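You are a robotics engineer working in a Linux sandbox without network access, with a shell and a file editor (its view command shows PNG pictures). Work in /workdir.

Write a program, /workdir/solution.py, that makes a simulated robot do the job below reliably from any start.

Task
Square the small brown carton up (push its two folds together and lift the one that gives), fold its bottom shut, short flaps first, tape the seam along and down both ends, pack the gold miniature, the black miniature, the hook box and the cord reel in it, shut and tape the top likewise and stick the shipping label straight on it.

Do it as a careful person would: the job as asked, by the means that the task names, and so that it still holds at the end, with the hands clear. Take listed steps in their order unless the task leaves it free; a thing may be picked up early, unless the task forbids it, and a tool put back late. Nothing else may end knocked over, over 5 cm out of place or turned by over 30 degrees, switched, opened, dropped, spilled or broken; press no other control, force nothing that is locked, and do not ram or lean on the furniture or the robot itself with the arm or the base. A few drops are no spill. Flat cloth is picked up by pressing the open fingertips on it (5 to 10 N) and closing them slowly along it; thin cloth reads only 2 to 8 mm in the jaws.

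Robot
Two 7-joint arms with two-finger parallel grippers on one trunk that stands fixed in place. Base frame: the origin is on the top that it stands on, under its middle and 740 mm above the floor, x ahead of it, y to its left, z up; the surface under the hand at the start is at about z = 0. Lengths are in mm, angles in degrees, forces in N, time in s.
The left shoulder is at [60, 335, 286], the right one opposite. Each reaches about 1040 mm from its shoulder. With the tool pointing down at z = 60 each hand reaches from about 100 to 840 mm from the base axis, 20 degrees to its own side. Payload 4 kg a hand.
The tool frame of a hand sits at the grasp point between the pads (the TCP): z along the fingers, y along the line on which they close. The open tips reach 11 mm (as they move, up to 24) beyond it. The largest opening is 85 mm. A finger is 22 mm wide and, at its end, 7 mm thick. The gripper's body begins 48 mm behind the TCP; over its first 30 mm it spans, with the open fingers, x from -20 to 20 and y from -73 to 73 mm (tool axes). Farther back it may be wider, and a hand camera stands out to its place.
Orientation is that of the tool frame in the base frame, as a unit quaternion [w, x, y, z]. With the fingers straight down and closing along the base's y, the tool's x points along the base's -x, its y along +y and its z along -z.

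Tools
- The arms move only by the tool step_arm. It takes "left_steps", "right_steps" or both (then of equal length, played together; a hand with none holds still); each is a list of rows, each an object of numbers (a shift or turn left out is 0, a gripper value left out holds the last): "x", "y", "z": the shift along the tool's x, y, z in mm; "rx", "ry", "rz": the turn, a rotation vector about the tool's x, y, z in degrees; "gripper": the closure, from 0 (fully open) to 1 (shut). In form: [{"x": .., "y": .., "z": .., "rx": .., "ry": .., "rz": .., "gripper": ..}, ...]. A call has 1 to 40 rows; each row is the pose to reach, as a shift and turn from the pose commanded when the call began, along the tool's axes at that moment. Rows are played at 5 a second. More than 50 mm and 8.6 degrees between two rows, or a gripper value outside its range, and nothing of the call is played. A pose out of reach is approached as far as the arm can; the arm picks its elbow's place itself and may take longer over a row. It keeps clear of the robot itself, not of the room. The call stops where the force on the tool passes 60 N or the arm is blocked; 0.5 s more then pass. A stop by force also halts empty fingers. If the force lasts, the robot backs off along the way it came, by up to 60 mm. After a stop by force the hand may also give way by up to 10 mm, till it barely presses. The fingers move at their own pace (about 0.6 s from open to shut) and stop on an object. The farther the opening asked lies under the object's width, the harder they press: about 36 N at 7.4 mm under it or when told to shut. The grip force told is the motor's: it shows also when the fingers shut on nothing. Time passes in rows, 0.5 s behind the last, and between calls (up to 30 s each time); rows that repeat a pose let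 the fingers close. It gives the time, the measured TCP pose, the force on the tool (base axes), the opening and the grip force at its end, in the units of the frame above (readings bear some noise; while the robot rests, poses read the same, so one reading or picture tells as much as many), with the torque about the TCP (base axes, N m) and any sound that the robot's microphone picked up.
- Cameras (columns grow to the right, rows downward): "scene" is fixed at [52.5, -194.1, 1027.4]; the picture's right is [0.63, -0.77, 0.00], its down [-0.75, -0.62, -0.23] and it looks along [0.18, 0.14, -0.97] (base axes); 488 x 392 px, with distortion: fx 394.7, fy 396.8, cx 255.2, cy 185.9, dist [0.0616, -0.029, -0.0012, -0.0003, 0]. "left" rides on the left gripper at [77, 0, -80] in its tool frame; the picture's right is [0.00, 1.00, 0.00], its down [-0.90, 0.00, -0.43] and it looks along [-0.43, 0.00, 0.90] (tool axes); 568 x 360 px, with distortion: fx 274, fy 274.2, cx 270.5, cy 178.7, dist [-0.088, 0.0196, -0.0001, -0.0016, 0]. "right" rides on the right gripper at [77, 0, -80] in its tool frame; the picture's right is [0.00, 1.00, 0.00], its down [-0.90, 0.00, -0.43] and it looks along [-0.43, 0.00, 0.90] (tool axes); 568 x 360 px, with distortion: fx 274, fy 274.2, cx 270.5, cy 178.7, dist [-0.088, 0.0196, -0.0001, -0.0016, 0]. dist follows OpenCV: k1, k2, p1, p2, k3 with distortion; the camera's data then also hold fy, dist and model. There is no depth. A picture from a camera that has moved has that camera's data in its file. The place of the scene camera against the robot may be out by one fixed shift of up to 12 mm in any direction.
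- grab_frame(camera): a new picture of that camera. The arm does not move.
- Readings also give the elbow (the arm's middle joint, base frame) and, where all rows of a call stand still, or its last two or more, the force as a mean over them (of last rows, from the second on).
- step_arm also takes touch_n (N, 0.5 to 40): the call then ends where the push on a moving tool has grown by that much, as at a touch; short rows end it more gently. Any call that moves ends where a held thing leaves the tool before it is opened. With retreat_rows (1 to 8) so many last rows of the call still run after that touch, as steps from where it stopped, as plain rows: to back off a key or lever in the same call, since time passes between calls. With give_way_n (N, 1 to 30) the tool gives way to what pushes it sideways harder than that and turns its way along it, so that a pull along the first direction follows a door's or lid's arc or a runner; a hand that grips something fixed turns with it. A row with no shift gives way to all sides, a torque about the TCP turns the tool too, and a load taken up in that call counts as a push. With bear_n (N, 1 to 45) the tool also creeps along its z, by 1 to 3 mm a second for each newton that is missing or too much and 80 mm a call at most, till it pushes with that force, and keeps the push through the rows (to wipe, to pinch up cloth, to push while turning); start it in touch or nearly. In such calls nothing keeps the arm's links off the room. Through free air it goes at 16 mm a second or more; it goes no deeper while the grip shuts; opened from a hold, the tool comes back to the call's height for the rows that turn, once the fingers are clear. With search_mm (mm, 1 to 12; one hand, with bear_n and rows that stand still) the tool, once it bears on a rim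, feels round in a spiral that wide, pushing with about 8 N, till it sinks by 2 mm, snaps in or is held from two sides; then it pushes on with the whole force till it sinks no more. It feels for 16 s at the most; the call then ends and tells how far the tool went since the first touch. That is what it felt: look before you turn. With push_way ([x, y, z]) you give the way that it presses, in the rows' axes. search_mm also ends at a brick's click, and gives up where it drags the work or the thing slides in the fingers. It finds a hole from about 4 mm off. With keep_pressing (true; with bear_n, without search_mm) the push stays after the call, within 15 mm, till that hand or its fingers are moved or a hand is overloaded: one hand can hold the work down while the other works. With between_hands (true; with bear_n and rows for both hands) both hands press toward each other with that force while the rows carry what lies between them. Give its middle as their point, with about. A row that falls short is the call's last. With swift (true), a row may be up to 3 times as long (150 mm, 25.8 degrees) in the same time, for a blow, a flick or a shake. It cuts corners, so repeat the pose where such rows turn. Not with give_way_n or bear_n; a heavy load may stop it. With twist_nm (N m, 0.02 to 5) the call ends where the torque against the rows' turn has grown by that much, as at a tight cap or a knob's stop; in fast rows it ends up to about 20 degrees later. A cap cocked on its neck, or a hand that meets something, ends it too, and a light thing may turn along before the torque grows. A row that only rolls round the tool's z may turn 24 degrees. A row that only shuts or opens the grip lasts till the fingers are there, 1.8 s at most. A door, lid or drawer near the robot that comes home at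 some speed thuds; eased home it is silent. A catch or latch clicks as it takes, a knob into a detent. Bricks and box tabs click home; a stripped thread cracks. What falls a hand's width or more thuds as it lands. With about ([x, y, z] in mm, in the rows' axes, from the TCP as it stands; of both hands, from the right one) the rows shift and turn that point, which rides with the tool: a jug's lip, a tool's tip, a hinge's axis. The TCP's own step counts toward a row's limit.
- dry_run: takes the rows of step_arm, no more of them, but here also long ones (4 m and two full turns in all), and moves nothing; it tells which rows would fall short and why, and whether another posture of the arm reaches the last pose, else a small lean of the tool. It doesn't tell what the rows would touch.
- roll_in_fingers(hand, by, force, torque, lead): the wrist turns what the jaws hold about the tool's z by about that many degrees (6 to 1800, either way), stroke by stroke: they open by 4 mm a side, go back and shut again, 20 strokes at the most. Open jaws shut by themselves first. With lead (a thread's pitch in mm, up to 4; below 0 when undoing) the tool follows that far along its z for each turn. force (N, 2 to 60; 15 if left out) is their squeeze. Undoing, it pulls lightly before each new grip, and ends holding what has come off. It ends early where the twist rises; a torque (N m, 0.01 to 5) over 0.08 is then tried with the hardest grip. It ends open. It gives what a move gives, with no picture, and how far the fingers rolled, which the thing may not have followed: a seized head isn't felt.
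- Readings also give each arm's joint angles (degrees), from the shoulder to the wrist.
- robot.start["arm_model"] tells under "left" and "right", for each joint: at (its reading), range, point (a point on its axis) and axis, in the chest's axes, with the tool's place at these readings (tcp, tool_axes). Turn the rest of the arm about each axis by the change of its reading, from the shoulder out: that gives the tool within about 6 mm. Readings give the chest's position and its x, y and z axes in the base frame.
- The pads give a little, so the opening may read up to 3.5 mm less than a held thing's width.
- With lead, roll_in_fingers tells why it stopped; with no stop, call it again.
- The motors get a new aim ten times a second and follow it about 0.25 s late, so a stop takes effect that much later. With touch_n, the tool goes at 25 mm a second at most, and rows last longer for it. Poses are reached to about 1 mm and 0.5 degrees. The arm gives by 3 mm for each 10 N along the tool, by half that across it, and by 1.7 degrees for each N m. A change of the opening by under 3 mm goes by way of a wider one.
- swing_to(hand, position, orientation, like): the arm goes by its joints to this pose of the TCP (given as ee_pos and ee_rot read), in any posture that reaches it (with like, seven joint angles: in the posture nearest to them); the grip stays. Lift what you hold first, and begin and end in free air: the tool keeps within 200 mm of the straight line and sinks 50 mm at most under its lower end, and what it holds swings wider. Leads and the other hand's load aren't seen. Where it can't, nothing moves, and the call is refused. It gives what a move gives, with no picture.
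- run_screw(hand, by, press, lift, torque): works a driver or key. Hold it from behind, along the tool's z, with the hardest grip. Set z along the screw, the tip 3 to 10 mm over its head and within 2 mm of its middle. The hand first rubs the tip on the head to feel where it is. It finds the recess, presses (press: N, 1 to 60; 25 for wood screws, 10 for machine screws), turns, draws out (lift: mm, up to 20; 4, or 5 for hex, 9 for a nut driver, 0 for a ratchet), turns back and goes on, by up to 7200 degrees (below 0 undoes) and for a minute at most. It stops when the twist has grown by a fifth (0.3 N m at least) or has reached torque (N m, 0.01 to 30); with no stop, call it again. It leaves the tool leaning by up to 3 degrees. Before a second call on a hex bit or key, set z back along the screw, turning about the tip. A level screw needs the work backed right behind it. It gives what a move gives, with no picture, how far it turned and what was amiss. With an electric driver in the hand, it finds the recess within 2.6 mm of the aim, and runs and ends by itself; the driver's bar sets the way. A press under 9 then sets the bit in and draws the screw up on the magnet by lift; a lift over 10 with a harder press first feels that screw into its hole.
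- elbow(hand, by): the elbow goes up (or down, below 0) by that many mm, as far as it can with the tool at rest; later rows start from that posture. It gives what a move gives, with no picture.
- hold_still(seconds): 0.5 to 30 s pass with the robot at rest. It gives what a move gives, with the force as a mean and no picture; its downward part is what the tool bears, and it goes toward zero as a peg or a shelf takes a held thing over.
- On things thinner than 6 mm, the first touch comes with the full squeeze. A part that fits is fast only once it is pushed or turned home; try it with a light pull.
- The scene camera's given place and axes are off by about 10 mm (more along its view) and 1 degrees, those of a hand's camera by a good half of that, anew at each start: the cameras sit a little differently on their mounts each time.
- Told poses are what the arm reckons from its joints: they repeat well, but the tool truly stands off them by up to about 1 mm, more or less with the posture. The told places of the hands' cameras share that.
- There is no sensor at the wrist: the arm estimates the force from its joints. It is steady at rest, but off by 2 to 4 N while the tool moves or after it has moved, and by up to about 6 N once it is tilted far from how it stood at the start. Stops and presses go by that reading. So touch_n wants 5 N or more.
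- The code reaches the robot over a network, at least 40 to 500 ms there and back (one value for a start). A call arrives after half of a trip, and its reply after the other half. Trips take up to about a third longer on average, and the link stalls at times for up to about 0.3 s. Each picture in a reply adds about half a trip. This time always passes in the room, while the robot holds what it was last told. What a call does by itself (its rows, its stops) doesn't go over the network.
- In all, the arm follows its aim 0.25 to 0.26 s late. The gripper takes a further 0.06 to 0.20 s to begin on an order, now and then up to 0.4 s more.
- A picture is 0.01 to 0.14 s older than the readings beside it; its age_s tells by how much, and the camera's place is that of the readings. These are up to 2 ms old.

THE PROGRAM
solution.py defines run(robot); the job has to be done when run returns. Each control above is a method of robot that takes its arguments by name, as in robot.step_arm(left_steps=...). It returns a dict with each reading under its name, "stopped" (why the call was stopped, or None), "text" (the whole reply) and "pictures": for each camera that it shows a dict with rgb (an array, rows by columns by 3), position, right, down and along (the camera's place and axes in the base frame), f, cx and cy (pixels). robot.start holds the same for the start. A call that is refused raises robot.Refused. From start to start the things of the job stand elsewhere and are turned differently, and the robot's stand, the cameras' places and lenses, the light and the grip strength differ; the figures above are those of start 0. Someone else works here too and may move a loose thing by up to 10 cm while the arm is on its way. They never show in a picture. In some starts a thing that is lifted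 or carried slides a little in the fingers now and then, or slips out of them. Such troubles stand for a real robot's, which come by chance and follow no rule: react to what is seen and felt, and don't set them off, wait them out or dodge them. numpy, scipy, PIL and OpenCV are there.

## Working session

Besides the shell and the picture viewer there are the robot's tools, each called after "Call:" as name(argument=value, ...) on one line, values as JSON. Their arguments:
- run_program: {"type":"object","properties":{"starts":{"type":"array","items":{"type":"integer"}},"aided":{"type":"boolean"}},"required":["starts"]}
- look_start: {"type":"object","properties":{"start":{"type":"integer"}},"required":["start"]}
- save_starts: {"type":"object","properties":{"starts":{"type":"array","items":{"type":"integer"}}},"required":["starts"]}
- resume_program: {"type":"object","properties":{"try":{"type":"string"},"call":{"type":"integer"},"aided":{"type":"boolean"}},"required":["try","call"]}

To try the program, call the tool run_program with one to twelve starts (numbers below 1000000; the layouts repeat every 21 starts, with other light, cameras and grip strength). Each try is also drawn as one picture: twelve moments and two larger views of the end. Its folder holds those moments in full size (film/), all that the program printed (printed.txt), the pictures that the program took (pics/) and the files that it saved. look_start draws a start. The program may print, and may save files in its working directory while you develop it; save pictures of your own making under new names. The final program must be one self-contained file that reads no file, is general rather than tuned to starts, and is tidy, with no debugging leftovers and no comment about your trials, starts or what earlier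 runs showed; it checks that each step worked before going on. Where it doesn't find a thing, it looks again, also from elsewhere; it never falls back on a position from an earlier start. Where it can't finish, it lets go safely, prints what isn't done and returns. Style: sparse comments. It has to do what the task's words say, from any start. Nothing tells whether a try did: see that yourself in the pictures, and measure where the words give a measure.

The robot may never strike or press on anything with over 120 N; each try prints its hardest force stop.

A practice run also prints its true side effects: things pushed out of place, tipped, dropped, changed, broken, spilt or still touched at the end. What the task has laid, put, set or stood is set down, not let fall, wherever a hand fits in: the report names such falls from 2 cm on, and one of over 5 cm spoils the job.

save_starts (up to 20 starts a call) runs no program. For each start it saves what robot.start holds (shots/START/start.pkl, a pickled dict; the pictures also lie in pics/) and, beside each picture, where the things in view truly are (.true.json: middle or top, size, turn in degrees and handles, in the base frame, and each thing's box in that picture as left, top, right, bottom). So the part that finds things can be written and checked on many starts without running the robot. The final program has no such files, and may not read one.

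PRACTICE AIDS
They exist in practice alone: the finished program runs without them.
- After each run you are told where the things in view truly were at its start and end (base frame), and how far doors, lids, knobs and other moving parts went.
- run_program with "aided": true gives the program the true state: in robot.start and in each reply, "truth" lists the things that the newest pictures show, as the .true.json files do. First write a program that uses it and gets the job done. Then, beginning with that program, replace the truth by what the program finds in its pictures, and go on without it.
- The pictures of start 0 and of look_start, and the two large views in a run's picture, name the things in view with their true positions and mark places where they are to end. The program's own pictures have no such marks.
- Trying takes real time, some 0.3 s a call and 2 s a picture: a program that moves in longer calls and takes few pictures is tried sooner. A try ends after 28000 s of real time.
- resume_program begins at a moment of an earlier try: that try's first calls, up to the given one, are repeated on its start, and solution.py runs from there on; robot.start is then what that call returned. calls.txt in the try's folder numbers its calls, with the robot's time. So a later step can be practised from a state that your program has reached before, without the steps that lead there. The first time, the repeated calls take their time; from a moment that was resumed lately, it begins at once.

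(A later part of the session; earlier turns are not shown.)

```bash
cd /workdir && sed -n 312,540p src/p5.py; python3 dev/build.py final; cp solution.py /tmp/solution_074.py; python3 -c "import solution"; rm -rf __pycache__; wc solution.py
```

```text
    # ---- shutting and taping

    def fold_short_flaps(self, top):
        """Ends with the left hand's open fingers holding both down."""
        rig, box = self.rig, self.box

        def flap(s, angle, gap=0):
            return on_flap(V(25, 110 * s, top - 3), s * Y, angle, frame(V(-.2, -.62 * s, -1), s * Y), 58, gap)

        def holding(y, z):
            return touching(V(-25, y, top + z), frame(V(.176, 0, -1), X), Z, 85)

        hover = [shifted(flap(s, 0, 25), 80 * Z) for s in (1, -1)]
        for hand, pose in zip(HANDS, hover):
            rig.travel(hand, box.put(pose))
        rig.move(*hover, within=box, hold=2)
        rig.move(flap(1, 0, 20), flap(-1, 0, 20), within=box, v=20)
        rig.both([(flap(1, a), flap(-1, a)) for a in range(0, 96, 5)], within=box, v=8, hold=2)
        rig.move([flap(1, a) for a in range(90, 30, -10)] + [shifted(flap(1, 40), 95 * Z)], within=box)
        rig.travel('left', box.put(holding(30, 130)))
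        rig.move(holding(30, 60), within=box, v=20, hold=1)
        rig.move([holding(67.5 - 58 * np.sin(a), 58 * np.cos(a) - 2) for a in np.radians(range(35, 101, 5))], within=box, v=10, hold=2)
        rig.move(right=[shifted(flap(-1, 95), by) for by in (V(0, -40, 50), V(30, -70, 150))], within=box)
        return [holding(10, 20), holding(20, 130)]

    def fold_long_flaps(self, top, withdraw):
        """Ends with the left hand's open fingers astride the seam."""
        rig, box = self.rig, self.box
        R = frame(V(.34, -.34, -.87), Z)

        # Pushed near its hinge, a fresh crease would sooner slide the carton than bend.
        def far(angle, gap=0, lean=.78):
            return on_flap(V(95, -78, top), X, angle, frame(V(-lean, 0, -1), -Y), np.interp(angle, (25, 75), (70, 58)), gap)

        def near(angle, gap=0):
            return on_flap(V(-95, -80, top), -X, angle, R, np.interp(angle, (30, 80), (78, 62)), gap)

        def astride(width, z):
            return touching(V(0, -49, top + z) - unit(X + Y) * (85 - width) / 2, R, Z, width)

        rig.travel('right', box.put(shifted(far(0, 25, .5), 70 * Z)))
        rig.move(right=[shifted(far(0, 25, .5), 70 * Z), far(0, 20)], within=box, v=20)
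        rig.move(right=[far(a) for a in range(0, 91, 5)] + [far(90, -6)], within=box, v=8, hold=2)
        if withdraw:
            rig.move(withdraw, within=box, v=25)
        else:
            rig.travel('left', box.put(shifted(near(0, 25), 70 * Z)))
        rig.move([shifted(near(0, 25), 70 * Z), near(0, 20)], within=box, v=25)
        rig.move([near(a) for a in range(0, 91, 5)], within=box, v=8, hold=2)
        rig.move([astride(width, 6) for width in (15, 30, 45, 60, 72, 85)] + [astride(85, -2)], within=box, v=6, hold=2)
        rig.move(right=[shifted(far(90), by) for by in (V(25, 0, 30), V(50, -80, 130))], within=box)
        self.set_height(top)

    def gun_pose(self, gun):
        """The right hand's pose that gives the held gun this pose."""
        return gun[0] + gun[1] @ self.on_gun[0], gun[1] @ self.on_gun[1]

    def over_gun(self, gun, z):
        return self.gun_pose((gun.at(z=GUN_Z + z), gun.R))

    def within_reach(self, gun):
        """The gun as the shutting fingers will turn it, if the wrist has to keep farther from the shoulder."""
        turned = [Block(gun.at(*ON_GUN[0]) - rot(Z, gun.yaw + turn) @ ON_GUN[0], gun.yaw + turn, gun.size) for turn in range(0, 25, 3)]
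        return max(turned, key=lambda at: min([posture('right', *self.over_gun(at, z), -35)[1] for z in (0, 40, 160)] + [4]))

    def grasp_gun(self):
        """Takes the gun by its handle, without lifting it, and returns where it lies."""
        rig = self.rig
        self.on_gun = ON_GUN
        self.park('right')
        for _ in range(4):
            rig.travel('right', self.over_gun(self.within_reach(self.gun), 160), -35)
            seen = find_gun([rig.look_past_fingers('right')], self.gun.c, 12)
            if seen and seen.off(self.gun) < 9:
                gun = self.within_reach(self.gun)
                rig.move(right=self.over_gun(gun, 55) + (55,), v=25)
                if rig.move(right=self.over_gun(gun, 0), v=5, touch_n=12) and 17 < rig.grip('right', 0) < 27:
                    self.hub = hub_in_hand(rig.look('right'), rig.pose('right'))
                    if self.hub is not None and np.abs(self.hub).max() < 9:
                        rig.load['right'] = gun_balls(*ON_GUN)
                        del rig.things['tape gun']
                        return gun
                rig.grip('right', 55)
                rig.move(right=self.over_gun(gun, 160), v=25)
            self.note('tape gun', self.seek('tape gun', find_gun, 'right', self.gun.c, 30))
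        raise Trouble("the tape gun's handle wasn't caught")

    def stow_gun(self, home):
        rig = self.rig
        self.park('right')
        rig.travel('right', self.over_gun(home, 160), -35)
        self.follow_gun()
        rig.move(right=self.over_gun(home, 15), v=25)
        rig.move(right=self.over_gun(home, -1), v=3, hold=2)
        rig.load['right'] = NOTHING
        rig.grip('right', 55)
        rig.move(right=self.over_gun(home, 160), v=25)
        self.note('tape gun', home)
        self.park('right')

    def follow_gun(self):
        """Allows for how the gun has slid in the fingers."""
        rig = self.rig
        now = hub_in_hand(rig.look('right'), rig.pose('right'))
        if now is not None:
            slide = now - self.hub
            back = rot(Y, -slide[3])
            self.on_gun = ON_GUN[0] - back @ slide[:3], back @ ON_GUN[1]
            rig.load['right'] = gun_balls(*self.on_gun)

    def tape(self, top):
        """Runs the gun up the left end, along the seam and down the right end, and cuts."""
        rig, box = self.rig, self.box

        def gun(y, z, steep):
            return self.gun_pose(gun_at(y, top + z, steep))

        def press(y, z, steep, give):
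            """Moves the roller in from y until the end wall pushes it back by give; returns its aim."""
            side = np.sign(y)
            for _ in range(8):
                rig.move(right=gun(y, z, steep), within=box, v=3, hold=2)
                missing = give - side * rig.give('right', (ROLLER - self.on_gun[0]) @ self.on_gun[1]) @ box.R[:, 1]
                if missing < .7:
                    return y
                y -= side * min(1.2 * missing, 5)
            raise Trouble("the tape gun didn't meet the carton")

        def holding(z):
            return touching(V(0, 80, top + z), frame(V(0, -.3, -1), Y), Z, 85)

        rig.travel('right', box.put(gun(TUBE[1] / 2 + 50, 25, 78)), -40 if top > 150 else -20)
        self.follow_gun()
        astride = shifted(rig.aim['left'], -4 * Z)
        rig.move(astride, box.put(gun(TUBE[1] / 2 + 28, -52, 82)), v=20)
        start = press(TUBE[1] / 2 + 8, -52, 82, 9)
        end = start - TUBE[1]
        rig.move(right=[gun(start, -12, 82), gun(start + 2, -5, 82)], within=box, v=6)
        corner = [gun(start - 1 + 9 * np.cos(a), 9 * np.sin(a) - 2, 82) for a in np.radians([22, 45, 67, 90])]
        rig.move(right=corner + [gun(start - 14, 7, 80), gun(start - 29, 7, 78)], within=box, v=4, hold=1)
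        rig.move([shifted(astride, box.R @ by) for by in (V(-20, 0, 40), V(-100, -10, 70), V(-115, 100, 115), V(-80, 230, 160))])
        rig.move(right=[gun(40, 7, 70), gun(-40, 7, 55), gun(end + 19, 7, 40)], within=box, v=8, hold=1)
        rig.travel('left', box.put(holding(90)))
        rig.move([holding(40), holding(10)], within=box, v=15)
        rig.move(holding(-8), within=box, v=4, hold=2)
        # A flap may overhang the wall, and the roller would wedge on it.
        corner = [gun(end - y, z, 20) for y, z in ((2, 9), (8, 7), (13, 3), (16, -4), (16, -18))]
        rig.move(right=[gun(end + 8, 8, 22)] + corner, within=box, v=4, w=4)
        end = press(end - 11, -22, 20, 5)
        rig.move(right=gun(end, -58, 20), within=box, v=4, hold=1)
        rig.move(right=[gun(end - 1, -56, 50), gun(end - 3, -56, 58)], within=box, w=3.5, hold=2)
        rig.move(right=[gun(end - 33, -45, 58), gun(end - 53, 0, 60)], within=box, v=10)
        rig.move([holding(40), holding(130)], within=box)

    def use_gun(self, top):
        """Fetches the gun, tapes and puts it back. If it slips out, it is picked up again."""
        rig, home, taped = self.rig, None, False
        for _ in range(3):
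            lying = self.grasp_gun()
            home = home or lying
            try:
                rig.move(right=self.over_gun(lying, 160), v=25)
                if not taped:
                    self.park('right')
                    self.tape(top)
                    taped = True
                return self.stow_gun(home)
            except Slipped as slip:
                print(slip)
                rig.load['right'], near = NOTHING, ground(rig.pose('right')[0])
                self.draw_back(['right'])
                self.note('tape gun', self.seek('tape gun', find_gun, 'right', near, 200))
            except Trouble:
                with suppress(Trouble):
                    self.draw_back()
                    self.set_height(top + FLAP)
                    self.park('left')
                    self.stow_gun(home)
                raise
        raise Trouble('the tape gun kept slipping out')

    def seal(self, top):
        withdraw = self.fold_short_flaps(top)
        for _ in range(2):
            self.fold_long_flaps(top, withdraw)
            self.locate(True, ['right'])
            self.use_gun(top)
            views = self.locate(True)
            if min(tape_on_end(views, self.box, side) for side in (1, -1)) > .06:
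                return
            withdraw = None
        raise Trouble("the tape doesn't run down both ends")

    # ---- turning over and packing

    def set_aslant(self):
        """Moves the carton, between two fingertips, to where the right arm has room to turn it over."""
        rig, box = self.rig, self.box
        goal = Block((262, self.work_place().c[1], 0), 15, box.size)

        def hands(at, z, gap):
            return [at.put(touching(V(0, s * (TUBE[1] / 2 + gap), z), frame(V(-.45, -.45 * s, -1), s * Y), s * Y)) for s in (1, -1)]

        for hand, pose in zip(HANDS, hands(box, 235, 25)):
            rig.travel(hand, pose)
        rig.move(*hands(box, 235, 25), hold=2)
        rig.move(*hands(box, 150, 22), v=25)
        rig.move(*hands(box, 150, 2), v=8)
        rig.move(*hands(box, 150, -4), v=3, hold=2)
        self.check_squeeze(box)
        self.move_carton([hands(between(box, goal, k), 158, -4) for k in np.linspace(0, 1, 9)] + [hands(goal, 149, -4)], v=6, hold=2)
        rig.move(*hands(goal, 149, 15), v=5)
        rig.move(*hands(goal, 235, 25), v=25)
        self.box = goal
        self.note('carton', goal)

    def turn_over(self):
        """The right hand's open fingers turn the carton about the left hand's fingertips."""
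        self.set_aslant()
        rig, box = self.rig, self.box
        middle, half = box.size[2] / 2, TUBE[1] / 2

        def hands(z, angle, pitch, gap):
            Q = rot(Y, angle)
            return (box.put(touching(z * Z + Q @ (12.5 * Z) + (half + gap) * Y, frame(V(-.64, -.74, -1), Y), Y)),
                    box.put(rolling(z * Z + Q @ (19.5 * Z) - (half + gap) * Y, rot(X, -pitch) @ Q @ frame(Y, -Z), -Y, 85)))

        hover = [shifted(pose, 110 * Z) for pose in hands(middle, 0, 35, 25)]
        for hand, pose in zip(HANDS, hover):
 1923 12430 94100 solution.py
```

Call:
run_program(starts=[150,147,145,131,132,133,134,135,136,137,138,139])

```text
start 150: the program ran to its end; ended at 1159 s after 403 calls; force stops 0; side effects: none; picture: runs/075_start150/film.png
truly, at the start (base frame, mm): small brown carton middle [164.0, -89.0, 2.0], turned -121.0 degrees; gold miniature middle [233.0, 102.0, 51.0], turned -180.0 degrees; small brown carton inside top [126.0, -66.0, 99.0], turned -121.0 degrees; black miniature middle [232.0, 167.0, 51.0], turned -180.0 degrees; hook box middle [231.0, 315.0, 24.0], turned -180.0 degrees; cord reel middle [232.0, 236.0, 30.0], turned -180.0 degrees; shipping label middle [323.0, -329.0, 75.0], turned -88.0 degrees; carton leaflet middle [575.0, -177.0, 133.0], turned -82.0 degrees; label feeder middle [349.0, -328.0, 38.0], turned -88.0 degrees; order board middle [232.0, 212.0, 6.0], turned -180.0 degrees; small brown carton left top flap middle [253.0, -125.0, 9.0], turned to 0.0 degrees (shut 90.0, open 0.0); small brown carton front top flap middle [249.0, -140.0, 2.0], turned to 0.0 degrees (shut 90.0, open 0.0)
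truly, at the end (base frame, mm): small brown carton middle [137.0, -98.0, 52.0], turned 88.0 degrees; shipping label middle [187.0, -102.0, 105.0], turned 178.0 degrees; small brown carton left top flap middle [232.0, -162.0, 99.0], turned to 89.8 degrees (shut 90.0, open 0.0); small brown carton left wall middle [231.0, -210.0, 52.0], turned to 88.8 degrees (shut 90.0, open 0.0); small brown carton back top flap middle [283.0, -98.0, 103.0], turned to 89.9 degrees (shut 90.0, open 0.0); small brown carton front top flap middle [186.0, -99.0, 103.0], turned to 90.0 degrees (shut 90.0, open 0.0); label feeder middle [349.0, -328.0, 38.0], turned -88.0 degrees; small brown carton back wall middle [331.0, -100.0, 52.0], turned to 91.2 degrees (shut 90.0, open 0.0); small brown carton right top flap middle [237.0, -35.0, 99.0], turned to 89.8 degrees (shut 90.0, open 0.0); small brown carton right wall middle [238.0, 13.0, 52.0], turned to 88.8 degrees (shut 90.0, open 0.0); carton leaflet middle [575.0, -177.0, 133.0], turned -82.0 degrees; red tape gun middle [144.0, -527.0, 29.0], turned -5.0 degrees; order board middle [232.0, 212.0, 6.0], turned -180.0 degrees
truly, parts that move: small brown carton left top flap turns from 90 (shut) to 0 (open) degrees: 0 at the start, 0 to 93.6 on the way, 89.8 at the end; small brown carton front top flap turns from 90 (shut) to 0 (open) degrees: 0 at the start, -0.1 to 90.2 on the way, 90 at the end; small brown carton back top flap turns from 90 (shut) to 0 (open) degrees: 0 at the start, -4.8 to 90.2 on the way, 89.9 at the end; small brown carton back wall turns from 90 (shut) to 0 (open) degrees: 178 at the start, 45.8 to 178 on the way, 91.2 at the end; small brown carton left wall turns from 90 (shut) to 0 (open) degrees: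 2 at the start, 2 to 134.2 on the way, 88.8 at the end; small brown carton left bottom flap turns from 90 (shut) to 0 (open) degrees: 0 at the start, -0.1 to 93.9 on the way, 89.8 at the end; small brown carton front bottom flap turns from 90 (shut) to 0 (open) degrees: 0 at the start, -4.9 to 90.2 on the way, 90 at the end; small brown carton right top flap turns from 90 (shut) to 0 (open) degrees: -0 at the start, -0 to 94.4 on the way, 89.8 at the end

start 147: the program ran to its end; ended at 1122 s after 432 calls; force stops 0; side effects: none; picture: runs/075_start147/film.png
truly, at the start (base frame, mm): gold miniature middle [44.0, 195.0, 51.0], turned 89.0 degrees; small brown carton inside top [88.0, -98.0, 99.0], turned -98.0 degrees; black miniature middle [109.0, 194.0, 51.0], turned 89.0 degrees; hook box middle [257.0, 192.0, 24.0], turned 89.0 degrees; cord reel middle [178.0, 193.0, 30.0], turned 89.0 degrees; shipping label middle [313.0, -312.0, 75.0], turned -86.0 degrees; blue team shirt middle [654.0, 221.0, 31.0], its own corners (two of the hem, then the upper outer ends) [[686.0, 232.0, 9.0], [660.0, 239.0, 1.0], [596.0, 307.0, 1.0], [681.0, 121.0, 2.0]], the middle of its top edge [610.0, 204.0, 2.0], 21% lying open; carton leaflet middle [583.0, -137.0, 133.0], turned -88.0 degrees; label feeder middle [338.0, -310.0, 38.0], turned -86.0 degrees; small brown carton left top flap middle [229.0, -102.0, 9.0], turned to 0.0 degrees (shut 90.0, open 0.0); small brown carton front top flap middle [230.0, -117.0, 2.0], turned to 0.0 degrees (shut 90.0, open 0.0); order board middle [154.0, 194.0, 6.0], turned 89.0 degrees; small brown carton back top flap middle [205.0, -306.0, 12.0], turned to 0.0 degrees (shut 90.0, open 0.0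); small brown carton left wall middle [134.0, -89.0, 9.0], turned to 2.0 degrees (shut 90.0, open 0.0)
truly, at the end (base frame, mm): small brown carton middle [131.0, -98.0, 52.0], turned 89.0 degrees; shipping label middle [180.0, -99.0, 105.0], turned 179.0 degrees; small brown carton left top flap middle [224.0, -160.0, 99.0], turned to 89.8 degrees (shut 90.0, open 0.0); small brown carton left wall middle [225.0, -209.0, 52.0], turned to 88.0 degrees (shut 90.0, open 0.0); small brown carton back top flap middle [276.0, -95.0, 103.0], turned to 90.0 degrees (shut 90.0, open 0.0); small brown carton front top flap middle [179.0, -99.0, 103.0], turned to 90.1 degrees (shut 90.0, open 0.0); label feeder middle [338.0, -310.0, 38.0], turned -86.0 degrees; small brown carton back wall middle [324.0, -96.0, 52.0], turned to 92.0 degrees (shut 90.0, open 0.0); small brown carton right top flap middle [231.0, -33.0, 99.0], turned to 89.8 degrees (shut 90.0, open 0.0); red tape gun middle [138.0, -497.0, 29.0], turned 6.0 degrees; small brown carton right wall middle [230.0, 15.0, 52.0], turned to 88.0 degrees (shut 90.0, open 0.0); carton leaflet middle [583.0, -137.0, 133.0], turned -88.0 degrees; order board middle [154.0, 194.0, 6.0], turned 89.0 degrees
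truly, parts that move: small brown carton left top flap turns from 90 (shut) to 0 (open) degrees: 0 at the start, 0 to 93.8 on the way, 89.8 at the end; small brown carton front top flap turns from 90 (shut) to 0 (open) degrees: 0 at the start, 0 to 90.2 on the way, 90.1 at the end; small brown carton back top flap turns from 90 (shut) to 0 (open) degrees: 0 at the start, -4.7 to 90.2 on the way, 90 at the end; small brown carton left wall turns from 90 (shut) to 0 (open) degrees: 2 at the start, 2 to 132.1 on the way, 88 at the end; small brown carton back wall turns from 90 (shut) to 0 (open) degrees: 178 at the start, 47.9 to 178 on the way, 92 at the end; small brown carton back bottom flap turns from 90 (shut) to 0 (open) degrees: 0 at the start, -1.5 to 90.2 on the way, 90 at the end; small brown carton left bottom flap turns from 90 (shut) to 0 (open) degrees: 0 at the start, 0 to 93.4 on the way, 89.8 at the end; small brown carton front bottom flap turns from 90 (shut) to 0 (open) degrees: 0 at the start, -3.6 to 90.2 on the way, 90 at the end
the hook box wasn't caught

start 145: the program ran to its end; ended at 1052 s after 400 calls; force stops 0; side effects: none; picture: runs/075_start145/film.png
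truly, at the start (base frame, mm): gold miniature middle [368.0, 125.0, 51.0], turned -110.0 degrees; small brown carton inside top [90.0, -114.0, 99.0], turned -98.0 degrees; black miniature middle [306.0, 147.0, 51.0], turned -110.0 degrees; hook box middle [167.0, 196.0, 24.0], turned -110.0 degrees; cord reel middle [241.0, 170.0, 30.0], turned -110.0 degrees; shipping label middle [339.0, -346.0, 75.0], turned -90.0 degrees; carton leaflet middle [579.0, -137.0, 133.0], turned -83.0 degrees; label feeder middle [365.0, -346.0, 38.0], turned -90.0 degrees; order board middle [264.0, 162.0, 6.0], turned -110.0 degrees; small brown carton back top flap middle [206.0, -321.0, 12.0], turned to 0.0 degrees (shut 90.0, open 0.0); small brown carton front top flap middle [232.0, -133.0, 2.0], turned to 0.0 degrees (shut 90.0, open 0.0); small brown carton left top flap middle [230.0, -118.0, 9.0], turned to 0.0 degrees (shut 90.0, open 0.0)
truly, at the end (base frame, mm): small brown carton middle [142.0, -102.0, 52.0], turned 88.0 degrees; shipping label middle [192.0, -105.0, 105.0], turned 179.0 degrees; small brown carton left top flap middle [235.0, -166.0, 99.0], turned to 89.8 degrees (shut 90.0, open 0.0); small brown carton left wall middle [235.0, -214.0, 52.0], turned to 88.0 degrees (shut 90.0, open 0.0); small brown carton back top flap middle [287.0, -100.0, 103.0], turned to 89.9 degrees (shut 90.0, open 0.0); small brown carton front top flap middle [190.0, -104.0, 103.0], turned to 90.0 degrees (shut 90.0, open 0.0); label feeder middle [365.0, -346.0, 38.0], turned -90.0 degrees; small brown carton back wall middle [335.0, -102.0, 52.0], turned to 92.0 degrees (shut 90.0, open 0.0); small brown carton right top flap middle [242.0, -38.0, 99.0], turned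 to 89.8 degrees (shut 90.0, open 0.0); red tape gun middle [123.0, -498.0, 29.0], turned 4.0 degrees; small brown carton right wall middle [242.0, 10.0, 52.0], turned to 88.0 degrees (shut 90.0, open 0.0); carton leaflet middle [579.0, -137.0, 133.0], turned -83.0 degrees; order board middle [264.0, 162.0, 6.0], turned -110.0 degrees
truly, parts that move: small brown carton back top flap turns from 90 (shut) to 0 (open) degrees: 0 at the start, -5.4 to 90.2 on the way, 89.9 at the end; small brown carton front top flap turns from 90 (shut) to 0 (open) degrees: 0 at the start, -0.1 to 90.3 on the way, 90 at the end; small brown carton left top flap turns from 90 (shut) to 0 (open) degrees: 0 at the start, 0 to 93.7 on the way, 89.8 at the end; small brown carton back wall turns from 90 (shut) to 0 (open) degrees: 178 at the start, 47.8 to 178 on the way, 92 at the end; small brown carton back bottom flap turns from 90 (shut) to 0 (open) degrees: 0 at the start, -1.1 to 90.3 on the way, 90 at the end; small brown carton left wall turns from 90 (shut) to 0 (open) degrees: 2 at the start, 2 to 132.2 on the way, 88 at the end; small brown carton left bottom flap turns from 90 (shut) to 0 (open) degrees: 0 at the start, 0 to 93.9 on the way, 89.8 at the end; small brown carton front bottom flap turns from 90 (shut) to 0 (open) degrees: 0 at the start, -5.5 to 90.2 on the way, 90 at the end

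start 131: the program ran to its end; ended at 1086 s after 407 calls; force stops 0; side effects: none; picture: runs/075_start131/film.png
truly, at the start (base frame, mm): small brown carton middle [115.0, -71.0, 2.0], turned -90.0 degrees; gold miniature middle [305.0, 116.0, 51.0], turned -150.0 degrees; small brown carton inside top [70.0, -71.0, 99.0], turned -90.0 degrees; black miniature middle [273.0, 173.0, 51.0], turned -150.0 degrees; hook box middle [200.0, 302.0, 24.0], turned -150.0 degrees; cord reel middle [239.0, 233.0, 30.0], turned -150.0 degrees; shipping label middle [339.0, -346.0, 75.0], turned -90.0 degrees; carton leaflet middle [540.0, -166.0, 133.0], turned -90.0 degrees; order board middle [251.0, 212.0, 6.0], turned -150.0 degrees; small brown carton left top flap middle [210.0, -56.0, 9.0], turned to 0.0 degrees (shut 90.0, open 0.0); small brown carton front top flap middle [214.0, -71.0, 2.0], turned to 0.0 degrees (shut 90.0, open 0.0); label feeder middle [365.0, -346.0, 38.0], turned -90.0 degrees; small brown carton back top flap middle [214.0, -261.0, 12.0], turned to 0.0 degrees (shut 90.0, open 0.0); small brown carton left wall middle [115.0, -56.0, 9.0], turned to 2.0 degrees (shut 90.0, open 0.0)
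truly, at the end (base frame, mm): small brown carton middle [146.0, -103.0, 52.0], turned 89.0 degrees; shipping label middle [196.0, -103.0, 105.0], turned 179.0 degrees; small brown carton left top flap middle [240.0, -164.0, 99.0], turned to 89.8 degrees (shut 90.0, open 0.0); small brown carton left wall middle [241.0, -213.0, 52.0], turned to 88.0 degrees (shut 90.0, open 0.0); small brown carton back top flap middle [291.0, -98.0, 103.0], turned to 90.0 degrees (shut 90.0, open 0.0); small brown carton front top flap middle [194.0, -103.0, 103.0], turned to 90.0 degrees (shut 90.0, open 0.0); label feeder middle [365.0, -346.0, 38.0], turned -90.0 degrees; small brown carton back wall middle [339.0, -99.0, 52.0], turned to 92.0 degrees (shut 90.0, open 0.0); small brown carton right top flap middle [245.0, -37.0, 99.0], turned to 89.8 degrees (shut 90.0, open 0.0); carton leaflet middle [540.0, -166.0, 133.0], turned -90.0 degrees; red tape gun middle [129.0, -480.0, 29.0], turned 5.0 degrees; small brown carton right wall middle [244.0, 11.0, 52.0], turned to 88.0 degrees (shut 90.0, open 0.0); order board middle [251.0, 212.0, 6.0], turned -150.0 degrees
truly, parts that move: small brown carton left top flap turns from 90 (shut) to 0 (open) degrees: 0 at the start, 0 to 93.6 on the way, 89.8 at the end; small brown carton front top flap turns from 90 (shut) to 0 (open) degrees: 0 at the start, 0 to 90.2 on the way, 90 at the end; small brown carton back top flap turns from 90 (shut) to 0 (open) degrees: 0 at the start, -5.1 to 90.2 on the way, 90 at the end; small brown carton left wall turns from 90 (shut) to 0 (open) degrees: 2 at the start, 2 to 133.4 on the way, 88 at the end; small brown carton back wall turns from 90 (shut) to 0 (open) degrees: 178 at the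 start, 46.6 to 178 on the way, 92 at the end; small brown carton back bottom flap turns from 90 (shut) to 0 (open) degrees: 0 at the start, -1.6 to 90.2 on the way, 90 at the end; small brown carton right top flap turns from 90 (shut) to 0 (open) degrees: -0 at the start, -0 to 94 on the way, 89.8 at the end; small brown carton right wall turns from 90 (shut) to 0 (open) degrees: 2 at the start, 2 to 133.4 on the way, 88 at the end

start 132: the program ran to its end; ended at 1115 s after 408 calls; force stops 0; side effects: none; picture: runs/075_start132/film.png
truly, at the start (base frame, mm): gold miniature middle [355.0, 199.0, 51.0], turned -93.0 degrees; small brown carton inside top [104.0, -129.0, 99.0], turned -101.0 degrees; black miniature middle [290.0, 203.0, 51.0], turned -93.0 degrees; hook box middle [143.0, 211.0, 24.0], turned -93.0 degrees; cord reel middle [221.0, 207.0, 30.0], turned -93.0 degrees; shipping label middle [317.0, -354.0, 75.0], turned -102.0 degrees; blue team shirt middle [654.0, 171.0, 31.0], its own corners (two of the hem, then the upper outer ends) [[686.0, 182.0, 9.0], [660.0, 189.0, 1.0], [596.0, 257.0, 1.0], [681.0, 71.0, 2.0]], the middle of its top edge [610.0, 154.0, 2.0], 21% lying open; carton leaflet middle [538.0, -243.0, 133.0], turned -94.0 degrees; order board middle [245.0, 205.0, 6.0], turned -93.0 degrees; label feeder middle [343.0, -359.0, 38.0], turned -102.0 degrees; small brown carton left top flap middle [243.0, -140.0, 9.0], turned to 0.0 degrees (shut 90.0, open 0.0); small brown carton front top flap middle [244.0, -156.0, 2.0], turned to 0.0 degrees (shut 90.0, open 0.0); small brown carton back top flap middle [208.0, -342.0, 12.0], turned to 0.0 degrees (shut 90.0, open 0.0); small brown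 carton left wall middle [150.0, -122.0, 9.0], turned to 2.0 degrees (shut 90.0, open 0.0); small brown carton back wall middle [111.0, -324.0, 12.0], turned to 178.0 degrees (shut 90.0, open 0.0)
truly, at the end (base frame, mm): small brown carton middle [130.0, -101.0, 52.0], turned 88.0 degrees; shipping label middle [179.0, -103.0, 105.0], turned 178.0 degrees; small brown carton left top flap middle [223.0, -165.0, 99.0], turned to 89.8 degrees (shut 90.0, open 0.0); small brown carton left wall middle [223.0, -213.0, 52.0], turned to 88.0 degrees (shut 90.0, open 0.0); small brown carton back top flap middle [275.0, -99.0, 103.0], turned to 90.0 degrees (shut 90.0, open 0.0); small brown carton front top flap middle [178.0, -103.0, 103.0], turned to 90.0 degrees (shut 90.0, open 0.0); label feeder middle [343.0, -359.0, 38.0], turned -102.0 degrees; small brown carton back wall middle [324.0, -101.0, 52.0], turned to 92.0 degrees (shut 90.0, open 0.0); small brown carton right top flap middle [230.0, -37.0, 99.0], turned to 89.8 degrees (shut 90.0, open 0.0); carton leaflet middle [538.0, -243.0, 133.0], turned -94.0 degrees; red tape gun middle [208.0, -517.0, 29.0], turned 6.0 degrees; small brown carton right wall middle [230.0, 11.0, 52.0], turned to 88.0 degrees (shut 90.0, open 0.0); order board middle [245.0, 205.0, 6.0], turned -93.0 degrees
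truly, parts that move: small brown carton left top flap turns from 90 (shut) to 0 (open) degrees: 0 at the start, 0 to 93.8 on the way, 89.8 at the end; small brown carton front top flap turns from 90 (shut) to 0 (open) degrees: 0 at the start, -0.4 to 90.3 on the way, 90 at the end; small brown carton back top flap turns from 90 (shut) to 0 (open) degrees: 0 at the start, -5 to 90.2 on the way, 90 at the end; small brown carton left wall turns from 90 (shut) to 0 (open) degrees: 2 at the start, 2 to 132.4 on the way, 88 at the end; small brown carton back wall turns from 90 (shut) to 0 (open) degrees: 178 at the start, 47.6 to 178 on the way, 92 at the end; small brown carton back bottom flap turns from 90 (shut) to 0 (open) degrees: 0 at the start, -0.3 to 90.3 on the way, 90 at the end; small brown carton left bottom flap turns from 90 (shut) to 0 (open) degrees: 0 at the start, 0 to 94.1 on the way, 89.8 at the end; small brown carton front bottom flap turns from 90 (shut) to 0 (open) degrees: 0 at the start, -5 to 90.2 on the way, 90 at the end

start 133: the program ran to its end; ended at 248 s after 91 calls; force stops 1, the hardest at 75 N; side effects: none; picture: runs/075_start133/film.png
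truly, at the start (base frame, mm): gold miniature middle [373.0, 191.0, 51.0], turned -75.0 degrees; small brown carton inside top [126.0, -108.0, 99.0], turned -101.0 degrees; black miniature middle [310.0, 175.0, 51.0], turned -75.0 degrees; hook box middle [167.0, 138.0, 24.0], turned -75.0 degrees; cord reel middle [243.0, 158.0, 30.0], turned -75.0 degrees; shipping label middle [338.0, -343.0, 75.0], turned -92.0 degrees; carton leaflet middle [564.0, -176.0, 133.0], turned -87.0 degrees; order board middle [266.0, 164.0, 6.0], turned -75.0 degrees; label feeder middle [364.0, -344.0, 38.0], turned -92.0 degrees; blue team shirt middle [654.0, 221.0, 31.0], its own corners (two of the hem, then the upper outer ends) [[686.0, 232.0, 9.0], [660.0, 239.0, 1.0], [596.0, 307.0, 1.0], [681.0, 121.0, 2.0]], the middle of its top edge [610.0, 204.0, 2.0], 21% lying open; small brown carton left top flap middle [265.0, -119.0, 9.0], turned to 0.0 degrees (shut 90.0, open 0.0); small brown carton front top flap middle [266.0, -135.0, 2.0], turned to 0.0 degrees (shut 90.0, open 0.0); small brown carton back top flap middle [231.0, -321.0, 12.0], turned to 0.0 degrees (shut 90.0, open 0.0); small brown carton left wall middle [172.0, -102.0, 9.0], turned to 2.0 degrees (shut 90.0, open 0.0)
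truly, at the end (base frame, mm): small brown carton middle [213.0, 62.0, 32.0], turned -100.0 degrees; gold miniature middle [444.0, 210.0, 12.0], turned -72.0 degrees; small brown carton inside top [165.0, 44.0, 125.0], turned -100.0 degrees; black miniature middle [359.0, 195.0, 23.0], turned -74.0 degrees; cord reel middle [242.0, 160.0, 30.0], turned -75.0 degrees; shipping label middle [338.0, -343.0, 75.0], turned -92.0 degrees; small brown carton left wall middle [215.0, 73.0, 66.0], turned to 15.9 degrees (shut 90.0, open 0.0); small brown carton left top flap middle [308.0, 57.0, 72.0], turned to -7.7 degrees (shut 90.0, open 0.0); small brown carton left bottom flap middle [121.0, 89.0, 65.0], turned to 0.4 degrees (shut 90.0, open 0.0); small brown carton front top flap middle [310.0, 44.0, 38.0], turned to 8.0 degrees (shut 90.0, open 0.0); small brown carton front bottom flap middle [116.0, 79.0, 31.0], turned to -0.3 degrees (shut 90.0, open 0.0); label feeder middle [364.0, -344.0, 38.0], turned -92.0 degrees; small brown carton back wall middle [181.0, -126.0, 36.0], turned to 164.1 degrees (shut 90.0, open 0.0); small brown carton back top flap middle [278.0, -144.0, 41.0], turned to -6.2 degrees (shut 90.0, open 0.0); order board middle [267.0, 164.0, 6.0], turned -75.0 degrees; small brown carton back bottom flap middle [84.0, -109.0, 37.0], turned to -0.9 degrees (shut 90.0, open 0.0)
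truly, parts that move: small brown carton left top flap turns from 90 (shut) to 0 (open) degrees: 0 at the start, -7.7 to 1.9 on the way, -7.7 at the end; small brown carton front top flap turns from 90 (shut) to 0 (open) degrees: 0 at the start, -0.4 to 8 on the way, 8 at the end; small brown carton back top flap turns from 90 (shut) to 0 (open) degrees: 0 at the start, -6.2 to 2.6 on the way, -6.2 at the end; small brown carton left wall turns from 90 (shut) to 0 (open) degrees: 2 at the start, 2 to 132.3 on the way, 15.9 at the end; small brown carton back wall turns from 90 (shut) to 0 (open) degrees: 178 at the start, 47.7 to 178 on the way, 164.1 at the end; small brown carton back bottom flap turns from 90 (shut) to 0 (open) degrees: 0 at the start, -0.9 to 0 on the way, -0.9 at the end; small brown carton left bottom flap turns from 90 (shut) to 0 (open) degrees: 0 at the start, 0 to 1.7 on the way, 0.4 at the end; small brown carton front bottom flap turns from 90 (shut) to 0 (open) degrees: 0 at the start, -0.4 to 0 on the way, -0.3 at the end
the carton isn't between the hands
Stopped: the arm was stopped stopped in row 5 (left hand): the force on the tool passed its limit at 75 N (the readings are from after the stop); the commanded pose is now the measured one. Not done: square the carton up, set it ready, shut and tape the bottom, turn it over, pack it, shut and tape the top, stick the label on.

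start 134: the program ran to its end; ended at 1036 s after 402 calls; force stops 0; side effects: none; picture: runs/075_start134/film.png
truly, at the start (base frame, mm): small brown carton middle [115.0, -71.0, 2.0], turned -90.0 degrees; gold miniature middle [143.0, 219.0, 51.0], turned 89.0 degrees; small brown carton inside top [70.0, -71.0, 99.0], turned -90.0 degrees; black miniature middle [208.0, 217.0, 51.0], turned 89.0 degrees; hook box middle [356.0, 213.0, 24.0], turned 89.0 degrees; cord reel middle [277.0, 215.0, 30.0], turned 89.0 degrees; shipping label middle [339.0, -346.0, 75.0], turned -90.0 degrees; carton leaflet middle [540.0, -166.0, 133.0], turned -90.0 degrees; small brown carton left top flap middle [210.0, -56.0, 9.0], turned to 0.0 degrees (shut 90.0, open 0.0); small brown carton front top flap middle [214.0, -71.0, 2.0], turned to 0.0 degrees (shut 90.0, open 0.0); order board middle [253.0, 216.0, 6.0], turned 89.0 degrees; label feeder middle [365.0, -346.0, 38.0], turned -90.0 degrees; small brown carton back top flap middle [214.0, -261.0, 12.0], turned to 0.0 degrees (shut 90.0, open 0.0); small brown carton left wall middle [115.0, -56.0, 9.0], turned to 2.0 degrees (shut 90.0, open 0.0)
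truly, at the end (base frame, mm): small brown carton middle [146.0, -105.0, 52.0], turned 90.0 degrees; shipping label middle [196.0, -107.0, 105.0], turned 180.0 degrees; small brown carton left top flap middle [241.0, -166.0, 99.0], turned to 89.8 degrees (shut 90.0, open 0.0); small brown carton left wall middle [243.0, -214.0, 52.0], turned to 88.0 degrees (shut 90.0, open 0.0); small brown carton back top flap middle [292.0, -99.0, 103.0], turned to 90.0 degrees (shut 90.0, open 0.0); small brown carton front top flap middle [194.0, -105.0, 103.0], turned to 90.1 degrees (shut 90.0, open 0.0); label feeder middle [365.0, -346.0, 38.0], turned -90.0 degrees; small brown carton back wall middle [340.0, -99.0, 52.0], turned to 92.0 degrees (shut 90.0, open 0.0); small brown carton right top flap middle [245.0, -38.0, 99.0], turned to 89.8 degrees (shut 90.0, open 0.0); carton leaflet middle [540.0, -166.0, 133.0], turned -90.0 degrees; red tape gun middle [129.0, -481.0, 29.0], turned 6.0 degrees; small brown carton right wall middle [244.0, 10.0, 52.0], turned to 88.0 degrees (shut 90.0, open 0.0); order board middle [253.0, 216.0, 6.0], turned 89.0 degrees
truly, parts that move: small brown carton left top flap turns from 90 (shut) to 0 (open) degrees: 0 at the start, 0 to 94.3 on the way, 89.8 at the end; small brown carton front top flap turns from 90 (shut) to 0 (open) degrees: 0 at the start, 0 to 90.2 on the way, 90.1 at the end; small brown carton back top flap turns from 90 (shut) to 0 (open) degrees: 0 at the start, -5.7 to 90.2 on the way, 90 at the end; small brown carton left wall turns from 90 (shut) to 0 (open) degrees: 2 at the start, 2 to 132.8 on the way, 88 at the end; small brown carton back wall turns from 90 (shut) to 0 (open) degrees: 178 at the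 start, 47.2 to 178 on the way, 92 at the end; small brown carton back bottom flap turns from 90 (shut) to 0 (open) degrees: 0 at the start, -1 to 90.2 on the way, 90 at the end; small brown carton right top flap turns from 90 (shut) to 0 (open) degrees: -0 at the start, -0 to 94.9 on the way, 89.8 at the end; small brown carton right wall turns from 90 (shut) to 0 (open) degrees: 2 at the start, 2 to 132.8 on the way, 88 at the end

start 135: the program ran to its end; ended at 1118 s after 422 calls; force stops 0; side effects: none; picture: runs/075_start135/film.png
truly, at the start (base frame, mm): gold miniature middle [469.0, 240.0, 51.0], turned -63.0 degrees; small brown carton inside top [70.0, -71.0, 99.0], turned -90.0 degrees; black miniature middle [411.0, 210.0, 51.0], turned -63.0 degrees; hook box middle [279.0, 143.0, 24.0], turned -63.0 degrees; cord reel middle [350.0, 179.0, 30.0], turned -63.0 degrees; shipping label middle [339.0, -346.0, 75.0], turned -90.0 degrees; carton leaflet middle [540.0, -166.0, 133.0], turned -90.0 degrees; label feeder middle [365.0, -346.0, 38.0], turned -90.0 degrees; order board middle [371.0, 190.0, 6.0], turned -63.0 degrees; small brown carton back top flap middle [214.0, -261.0, 12.0], turned to 0.0 degrees (shut 90.0, open 0.0); small brown carton front top flap middle [214.0, -71.0, 2.0], turned to 0.0 degrees (shut 90.0, open 0.0); small brown carton left top flap middle [210.0, -56.0, 9.0], turned to 0.0 degrees (shut 90.0, open 0.0); small brown carton back wall middle [115.0, -261.0, 12.0], turned to 178.0 degrees (shut 90.0, open 0.0)
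truly, at the end (base frame, mm): small brown carton middle [142.0, -96.0, 52.0], turned 88.0 degrees; shipping label middle [191.0, -98.0, 105.0], turned 179.0 degrees; small brown carton left top flap middle [235.0, -159.0, 99.0], turned to 89.8 degrees (shut 90.0, open 0.0); small brown carton left wall middle [235.0, -208.0, 52.0], turned to 88.0 degrees (shut 90.0, open 0.0); small brown carton back top flap middle [287.0, -94.0, 103.0], turned to 90.0 degrees (shut 90.0, open 0.0); small brown carton front top flap middle [190.0, -97.0, 103.0], turned to 90.1 degrees (shut 90.0, open 0.0); label feeder middle [365.0, -346.0, 38.0], turned -90.0 degrees; small brown carton back wall middle [335.0, -95.0, 52.0], turned to 92.0 degrees (shut 90.0, open 0.0); small brown carton right top flap middle [242.0, -32.0, 99.0], turned to 89.8 degrees (shut 90.0, open 0.0); carton leaflet middle [540.0, -166.0, 133.0], turned -90.0 degrees; red tape gun middle [128.0, -480.0, 29.0], turned 5.0 degrees; small brown carton right wall middle [242.0, 16.0, 52.0], turned to 88.0 degrees (shut 90.0, open 0.0); order board middle [371.0, 190.0, 6.0], turned -63.0 degrees
truly, parts that move: small brown carton back top flap turns from 90 (shut) to 0 (open) degrees: 0 at the start, -4.6 to 90.3 on the way, 90 at the end; small brown carton front top flap turns from 90 (shut) to 0 (open) degrees: 0 at the start, 0 to 90.2 on the way, 90.1 at the end; small brown carton left top flap turns from 90 (shut) to 0 (open) degrees: 0 at the start, 0 to 93.7 on the way, 89.8 at the end; small brown carton back wall turns from 90 (shut) to 0 (open) degrees: 178 at the start, 47 to 178 on the way, 92 at the end; small brown carton back bottom flap turns from 90 (shut) to 0 (open) degrees: 0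 at the start, -1 to 90.3 on the way, 90 at the end; small brown carton left wall turns from 90 (shut) to 0 (open) degrees: 2 at the start, 2 to 133 on the way, 88 at the end; small brown carton right top flap turns from 90 (shut) to 0 (open) degrees: -0 at the start, -0 to 94 on the way, 89.8 at the end; small brown carton right wall turns from 90 (shut) to 0 (open) degrees: 2 at the start, 2 to 133 on the way, 88 at the end
the load slipped out of the left hand

start 136: the program ran to its end; ended at 1128 s after 401 calls; force stops 0; side effects: none; picture: runs/075_start136/film.png
truly, at the start (base frame, mm): gold miniature middle [278.0, 171.0, 51.0], turned -77.0 degrees; small brown carton inside top [78.0, -126.0, 99.0], turned -94.0 degrees; black miniature middle [215.0, 157.0, 51.0], turned -77.0 degrees; hook box middle [71.0, 124.0, 24.0], turned -77.0 degrees; cord reel middle [148.0, 142.0, 30.0], turned -77.0 degrees; shipping label middle [321.0, -366.0, 75.0], turned -83.0 degrees; label feeder middle [347.0, -363.0, 38.0], turned -83.0 degrees; carton leaflet middle [568.0, -243.0, 133.0], turned -90.0 degrees; small brown carton back top flap middle [206.0, -326.0, 12.0], turned to 0.0 degrees (shut 90.0, open 0.0); order board middle [171.0, 147.0, 6.0], turned -77.0 degrees; small brown carton front top flap middle [221.0, -137.0, 2.0], turned to 0.0 degrees (shut 90.0, open 0.0); small brown carton left top flap middle [218.0, -122.0, 9.0], turned to 0.0 degrees (shut 90.0, open 0.0); blue team shirt middle [654.0, 170.0, 31.0], its own corners (two of the hem, then the upper outer ends) [[686.0, 182.0, 9.0], [660.0, 188.0, 1.0], [596.0, 257.0, 1.0], [681.0, 71.0, 2.0]], the middle of its top edge [610.0, 154.0, 2.0], 21%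 lying open; small brown carton back wall middle [108.0, -319.0, 12.0], turned to 178.0 degrees (shut 90.0, open 0.0); red tape gun middle [200.0, -533.0, 29.0], turned 1.0 degrees
truly, at the end (base frame, mm): small brown carton middle [134.0, -98.0, 52.0], turned 89.0 degrees; shipping label middle [184.0, -100.0, 105.0], turned 180.0 degrees; small brown carton left top flap middle [229.0, -160.0, 99.0], turned to 89.8 degrees (shut 90.0, open 0.0); small brown carton left wall middle [230.0, -208.0, 52.0], turned to 88.5 degrees (shut 90.0, open 0.0); small brown carton back top flap middle [280.0, -95.0, 103.0], turned to 90.0 degrees (shut 90.0, open 0.0); small brown carton front top flap middle [183.0, -98.0, 103.0], turned to 90.0 degrees (shut 90.0, open 0.0); label feeder middle [347.0, -363.0, 38.0], turned -83.0 degrees; small brown carton back wall middle [328.0, -95.0, 52.0], turned to 91.5 degrees (shut 90.0, open 0.0); small brown carton right top flap middle [233.0, -33.0, 99.0], turned to 89.8 degrees (shut 90.0, open 0.0); carton leaflet middle [568.0, -243.0, 133.0], turned -90.0 degrees; small brown carton right wall middle [233.0, 15.0, 52.0], turned to 88.5 degrees (shut 90.0, open 0.0); red tape gun middle [199.0, -532.0, 29.0], turned 2.0 degrees
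truly, parts that move: small brown carton back top flap turns from 90 (shut) to 0 (open) degrees: 0 at the start, -4.9 to 90.2 on the way, 90 at the end; small brown carton front top flap turns from 90 (shut) to 0 (open) degrees: 0 at the start, 0 to 90.2 on the way, 90 at the end; small brown carton left top flap turns from 90 (shut) to 0 (open) degrees: 0 at the start, 0 to 93.9 on the way, 89.8 at the end; small brown carton back wall turns from 90 (shut) to 0 (open) degrees: 178 at the start, 46.8 to 178 on the way, 91.5 at the end; small brown carton back bottom flap turns from 90 (shut) to 0 (open) degrees: 0 at the start, -1.1 to 90.2 on the way, 90 at the end; small brown carton left wall turns from 90 (shut) to 0 (open) degrees: 2 at the start, 2 to 133.2 on the way, 88.5 at the end; small brown carton left bottom flap turns from 90 (shut) to 0 (open) degrees: 0 at the start, 0 to 94.3 on the way, 89.8 at the end; small brown carton front bottom flap turns from 90 (shut) to 0 (open) degrees: 0 at the start, -4.6 to 90.2 on the way, 90 at the end

start 137: the program ran to its end; ended at 1100 s after 397 calls; force stops 0; side effects: none; picture: runs/075_start137/film.png
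truly, at the start (base frame, mm): gold miniature middle [305.0, 86.0, 51.0], turned 172.0 degrees; small brown carton inside top [111.0, -27.0, 99.0], turned -96.0 degrees; black miniature middle [314.0, 151.0, 51.0], turned 172.0 degrees; hook box middle [334.0, 297.0, 24.0], turned 172.0 degrees; cord reel middle [323.0, 219.0, 30.0], turned 172.0 degrees; shipping label middle [329.0, -326.0, 75.0], turned -84.0 degrees; carton leaflet middle [536.0, -96.0, 133.0], turned -90.0 degrees; order board middle [320.0, 195.0, 6.0], turned 172.0 degrees; label feeder middle [355.0, -323.0, 38.0], turned -84.0 degrees; small brown carton left top flap middle [251.0, -27.0, 9.0], turned to 0.0 degrees (shut 90.0, open 0.0); small brown carton front top flap middle [254.0, -42.0, 2.0], turned to 0.0 degrees (shut 90.0, open 0.0); small brown carton back top flap middle [233.0, -231.0, 12.0], turned to 0.0 degrees (shut 90.0, open 0.0); blue team shirt middle [654.0, 221.0, 31.0], its own corners (two of the hem, then the upper outer ends) [[686.0, 232.0, 9.0], [660.0, 239.0, 1.0], [596.0, 307.0, 1.0], [681.0, 121.0, 2.0]], the middle of its top edge [610.0, 204.0, 2.0], 21% lying open; small brown carton left wall middle [157.0, -16.0, 9.0], turned to 2.0 degrees (shut 90.0, open 0.0)
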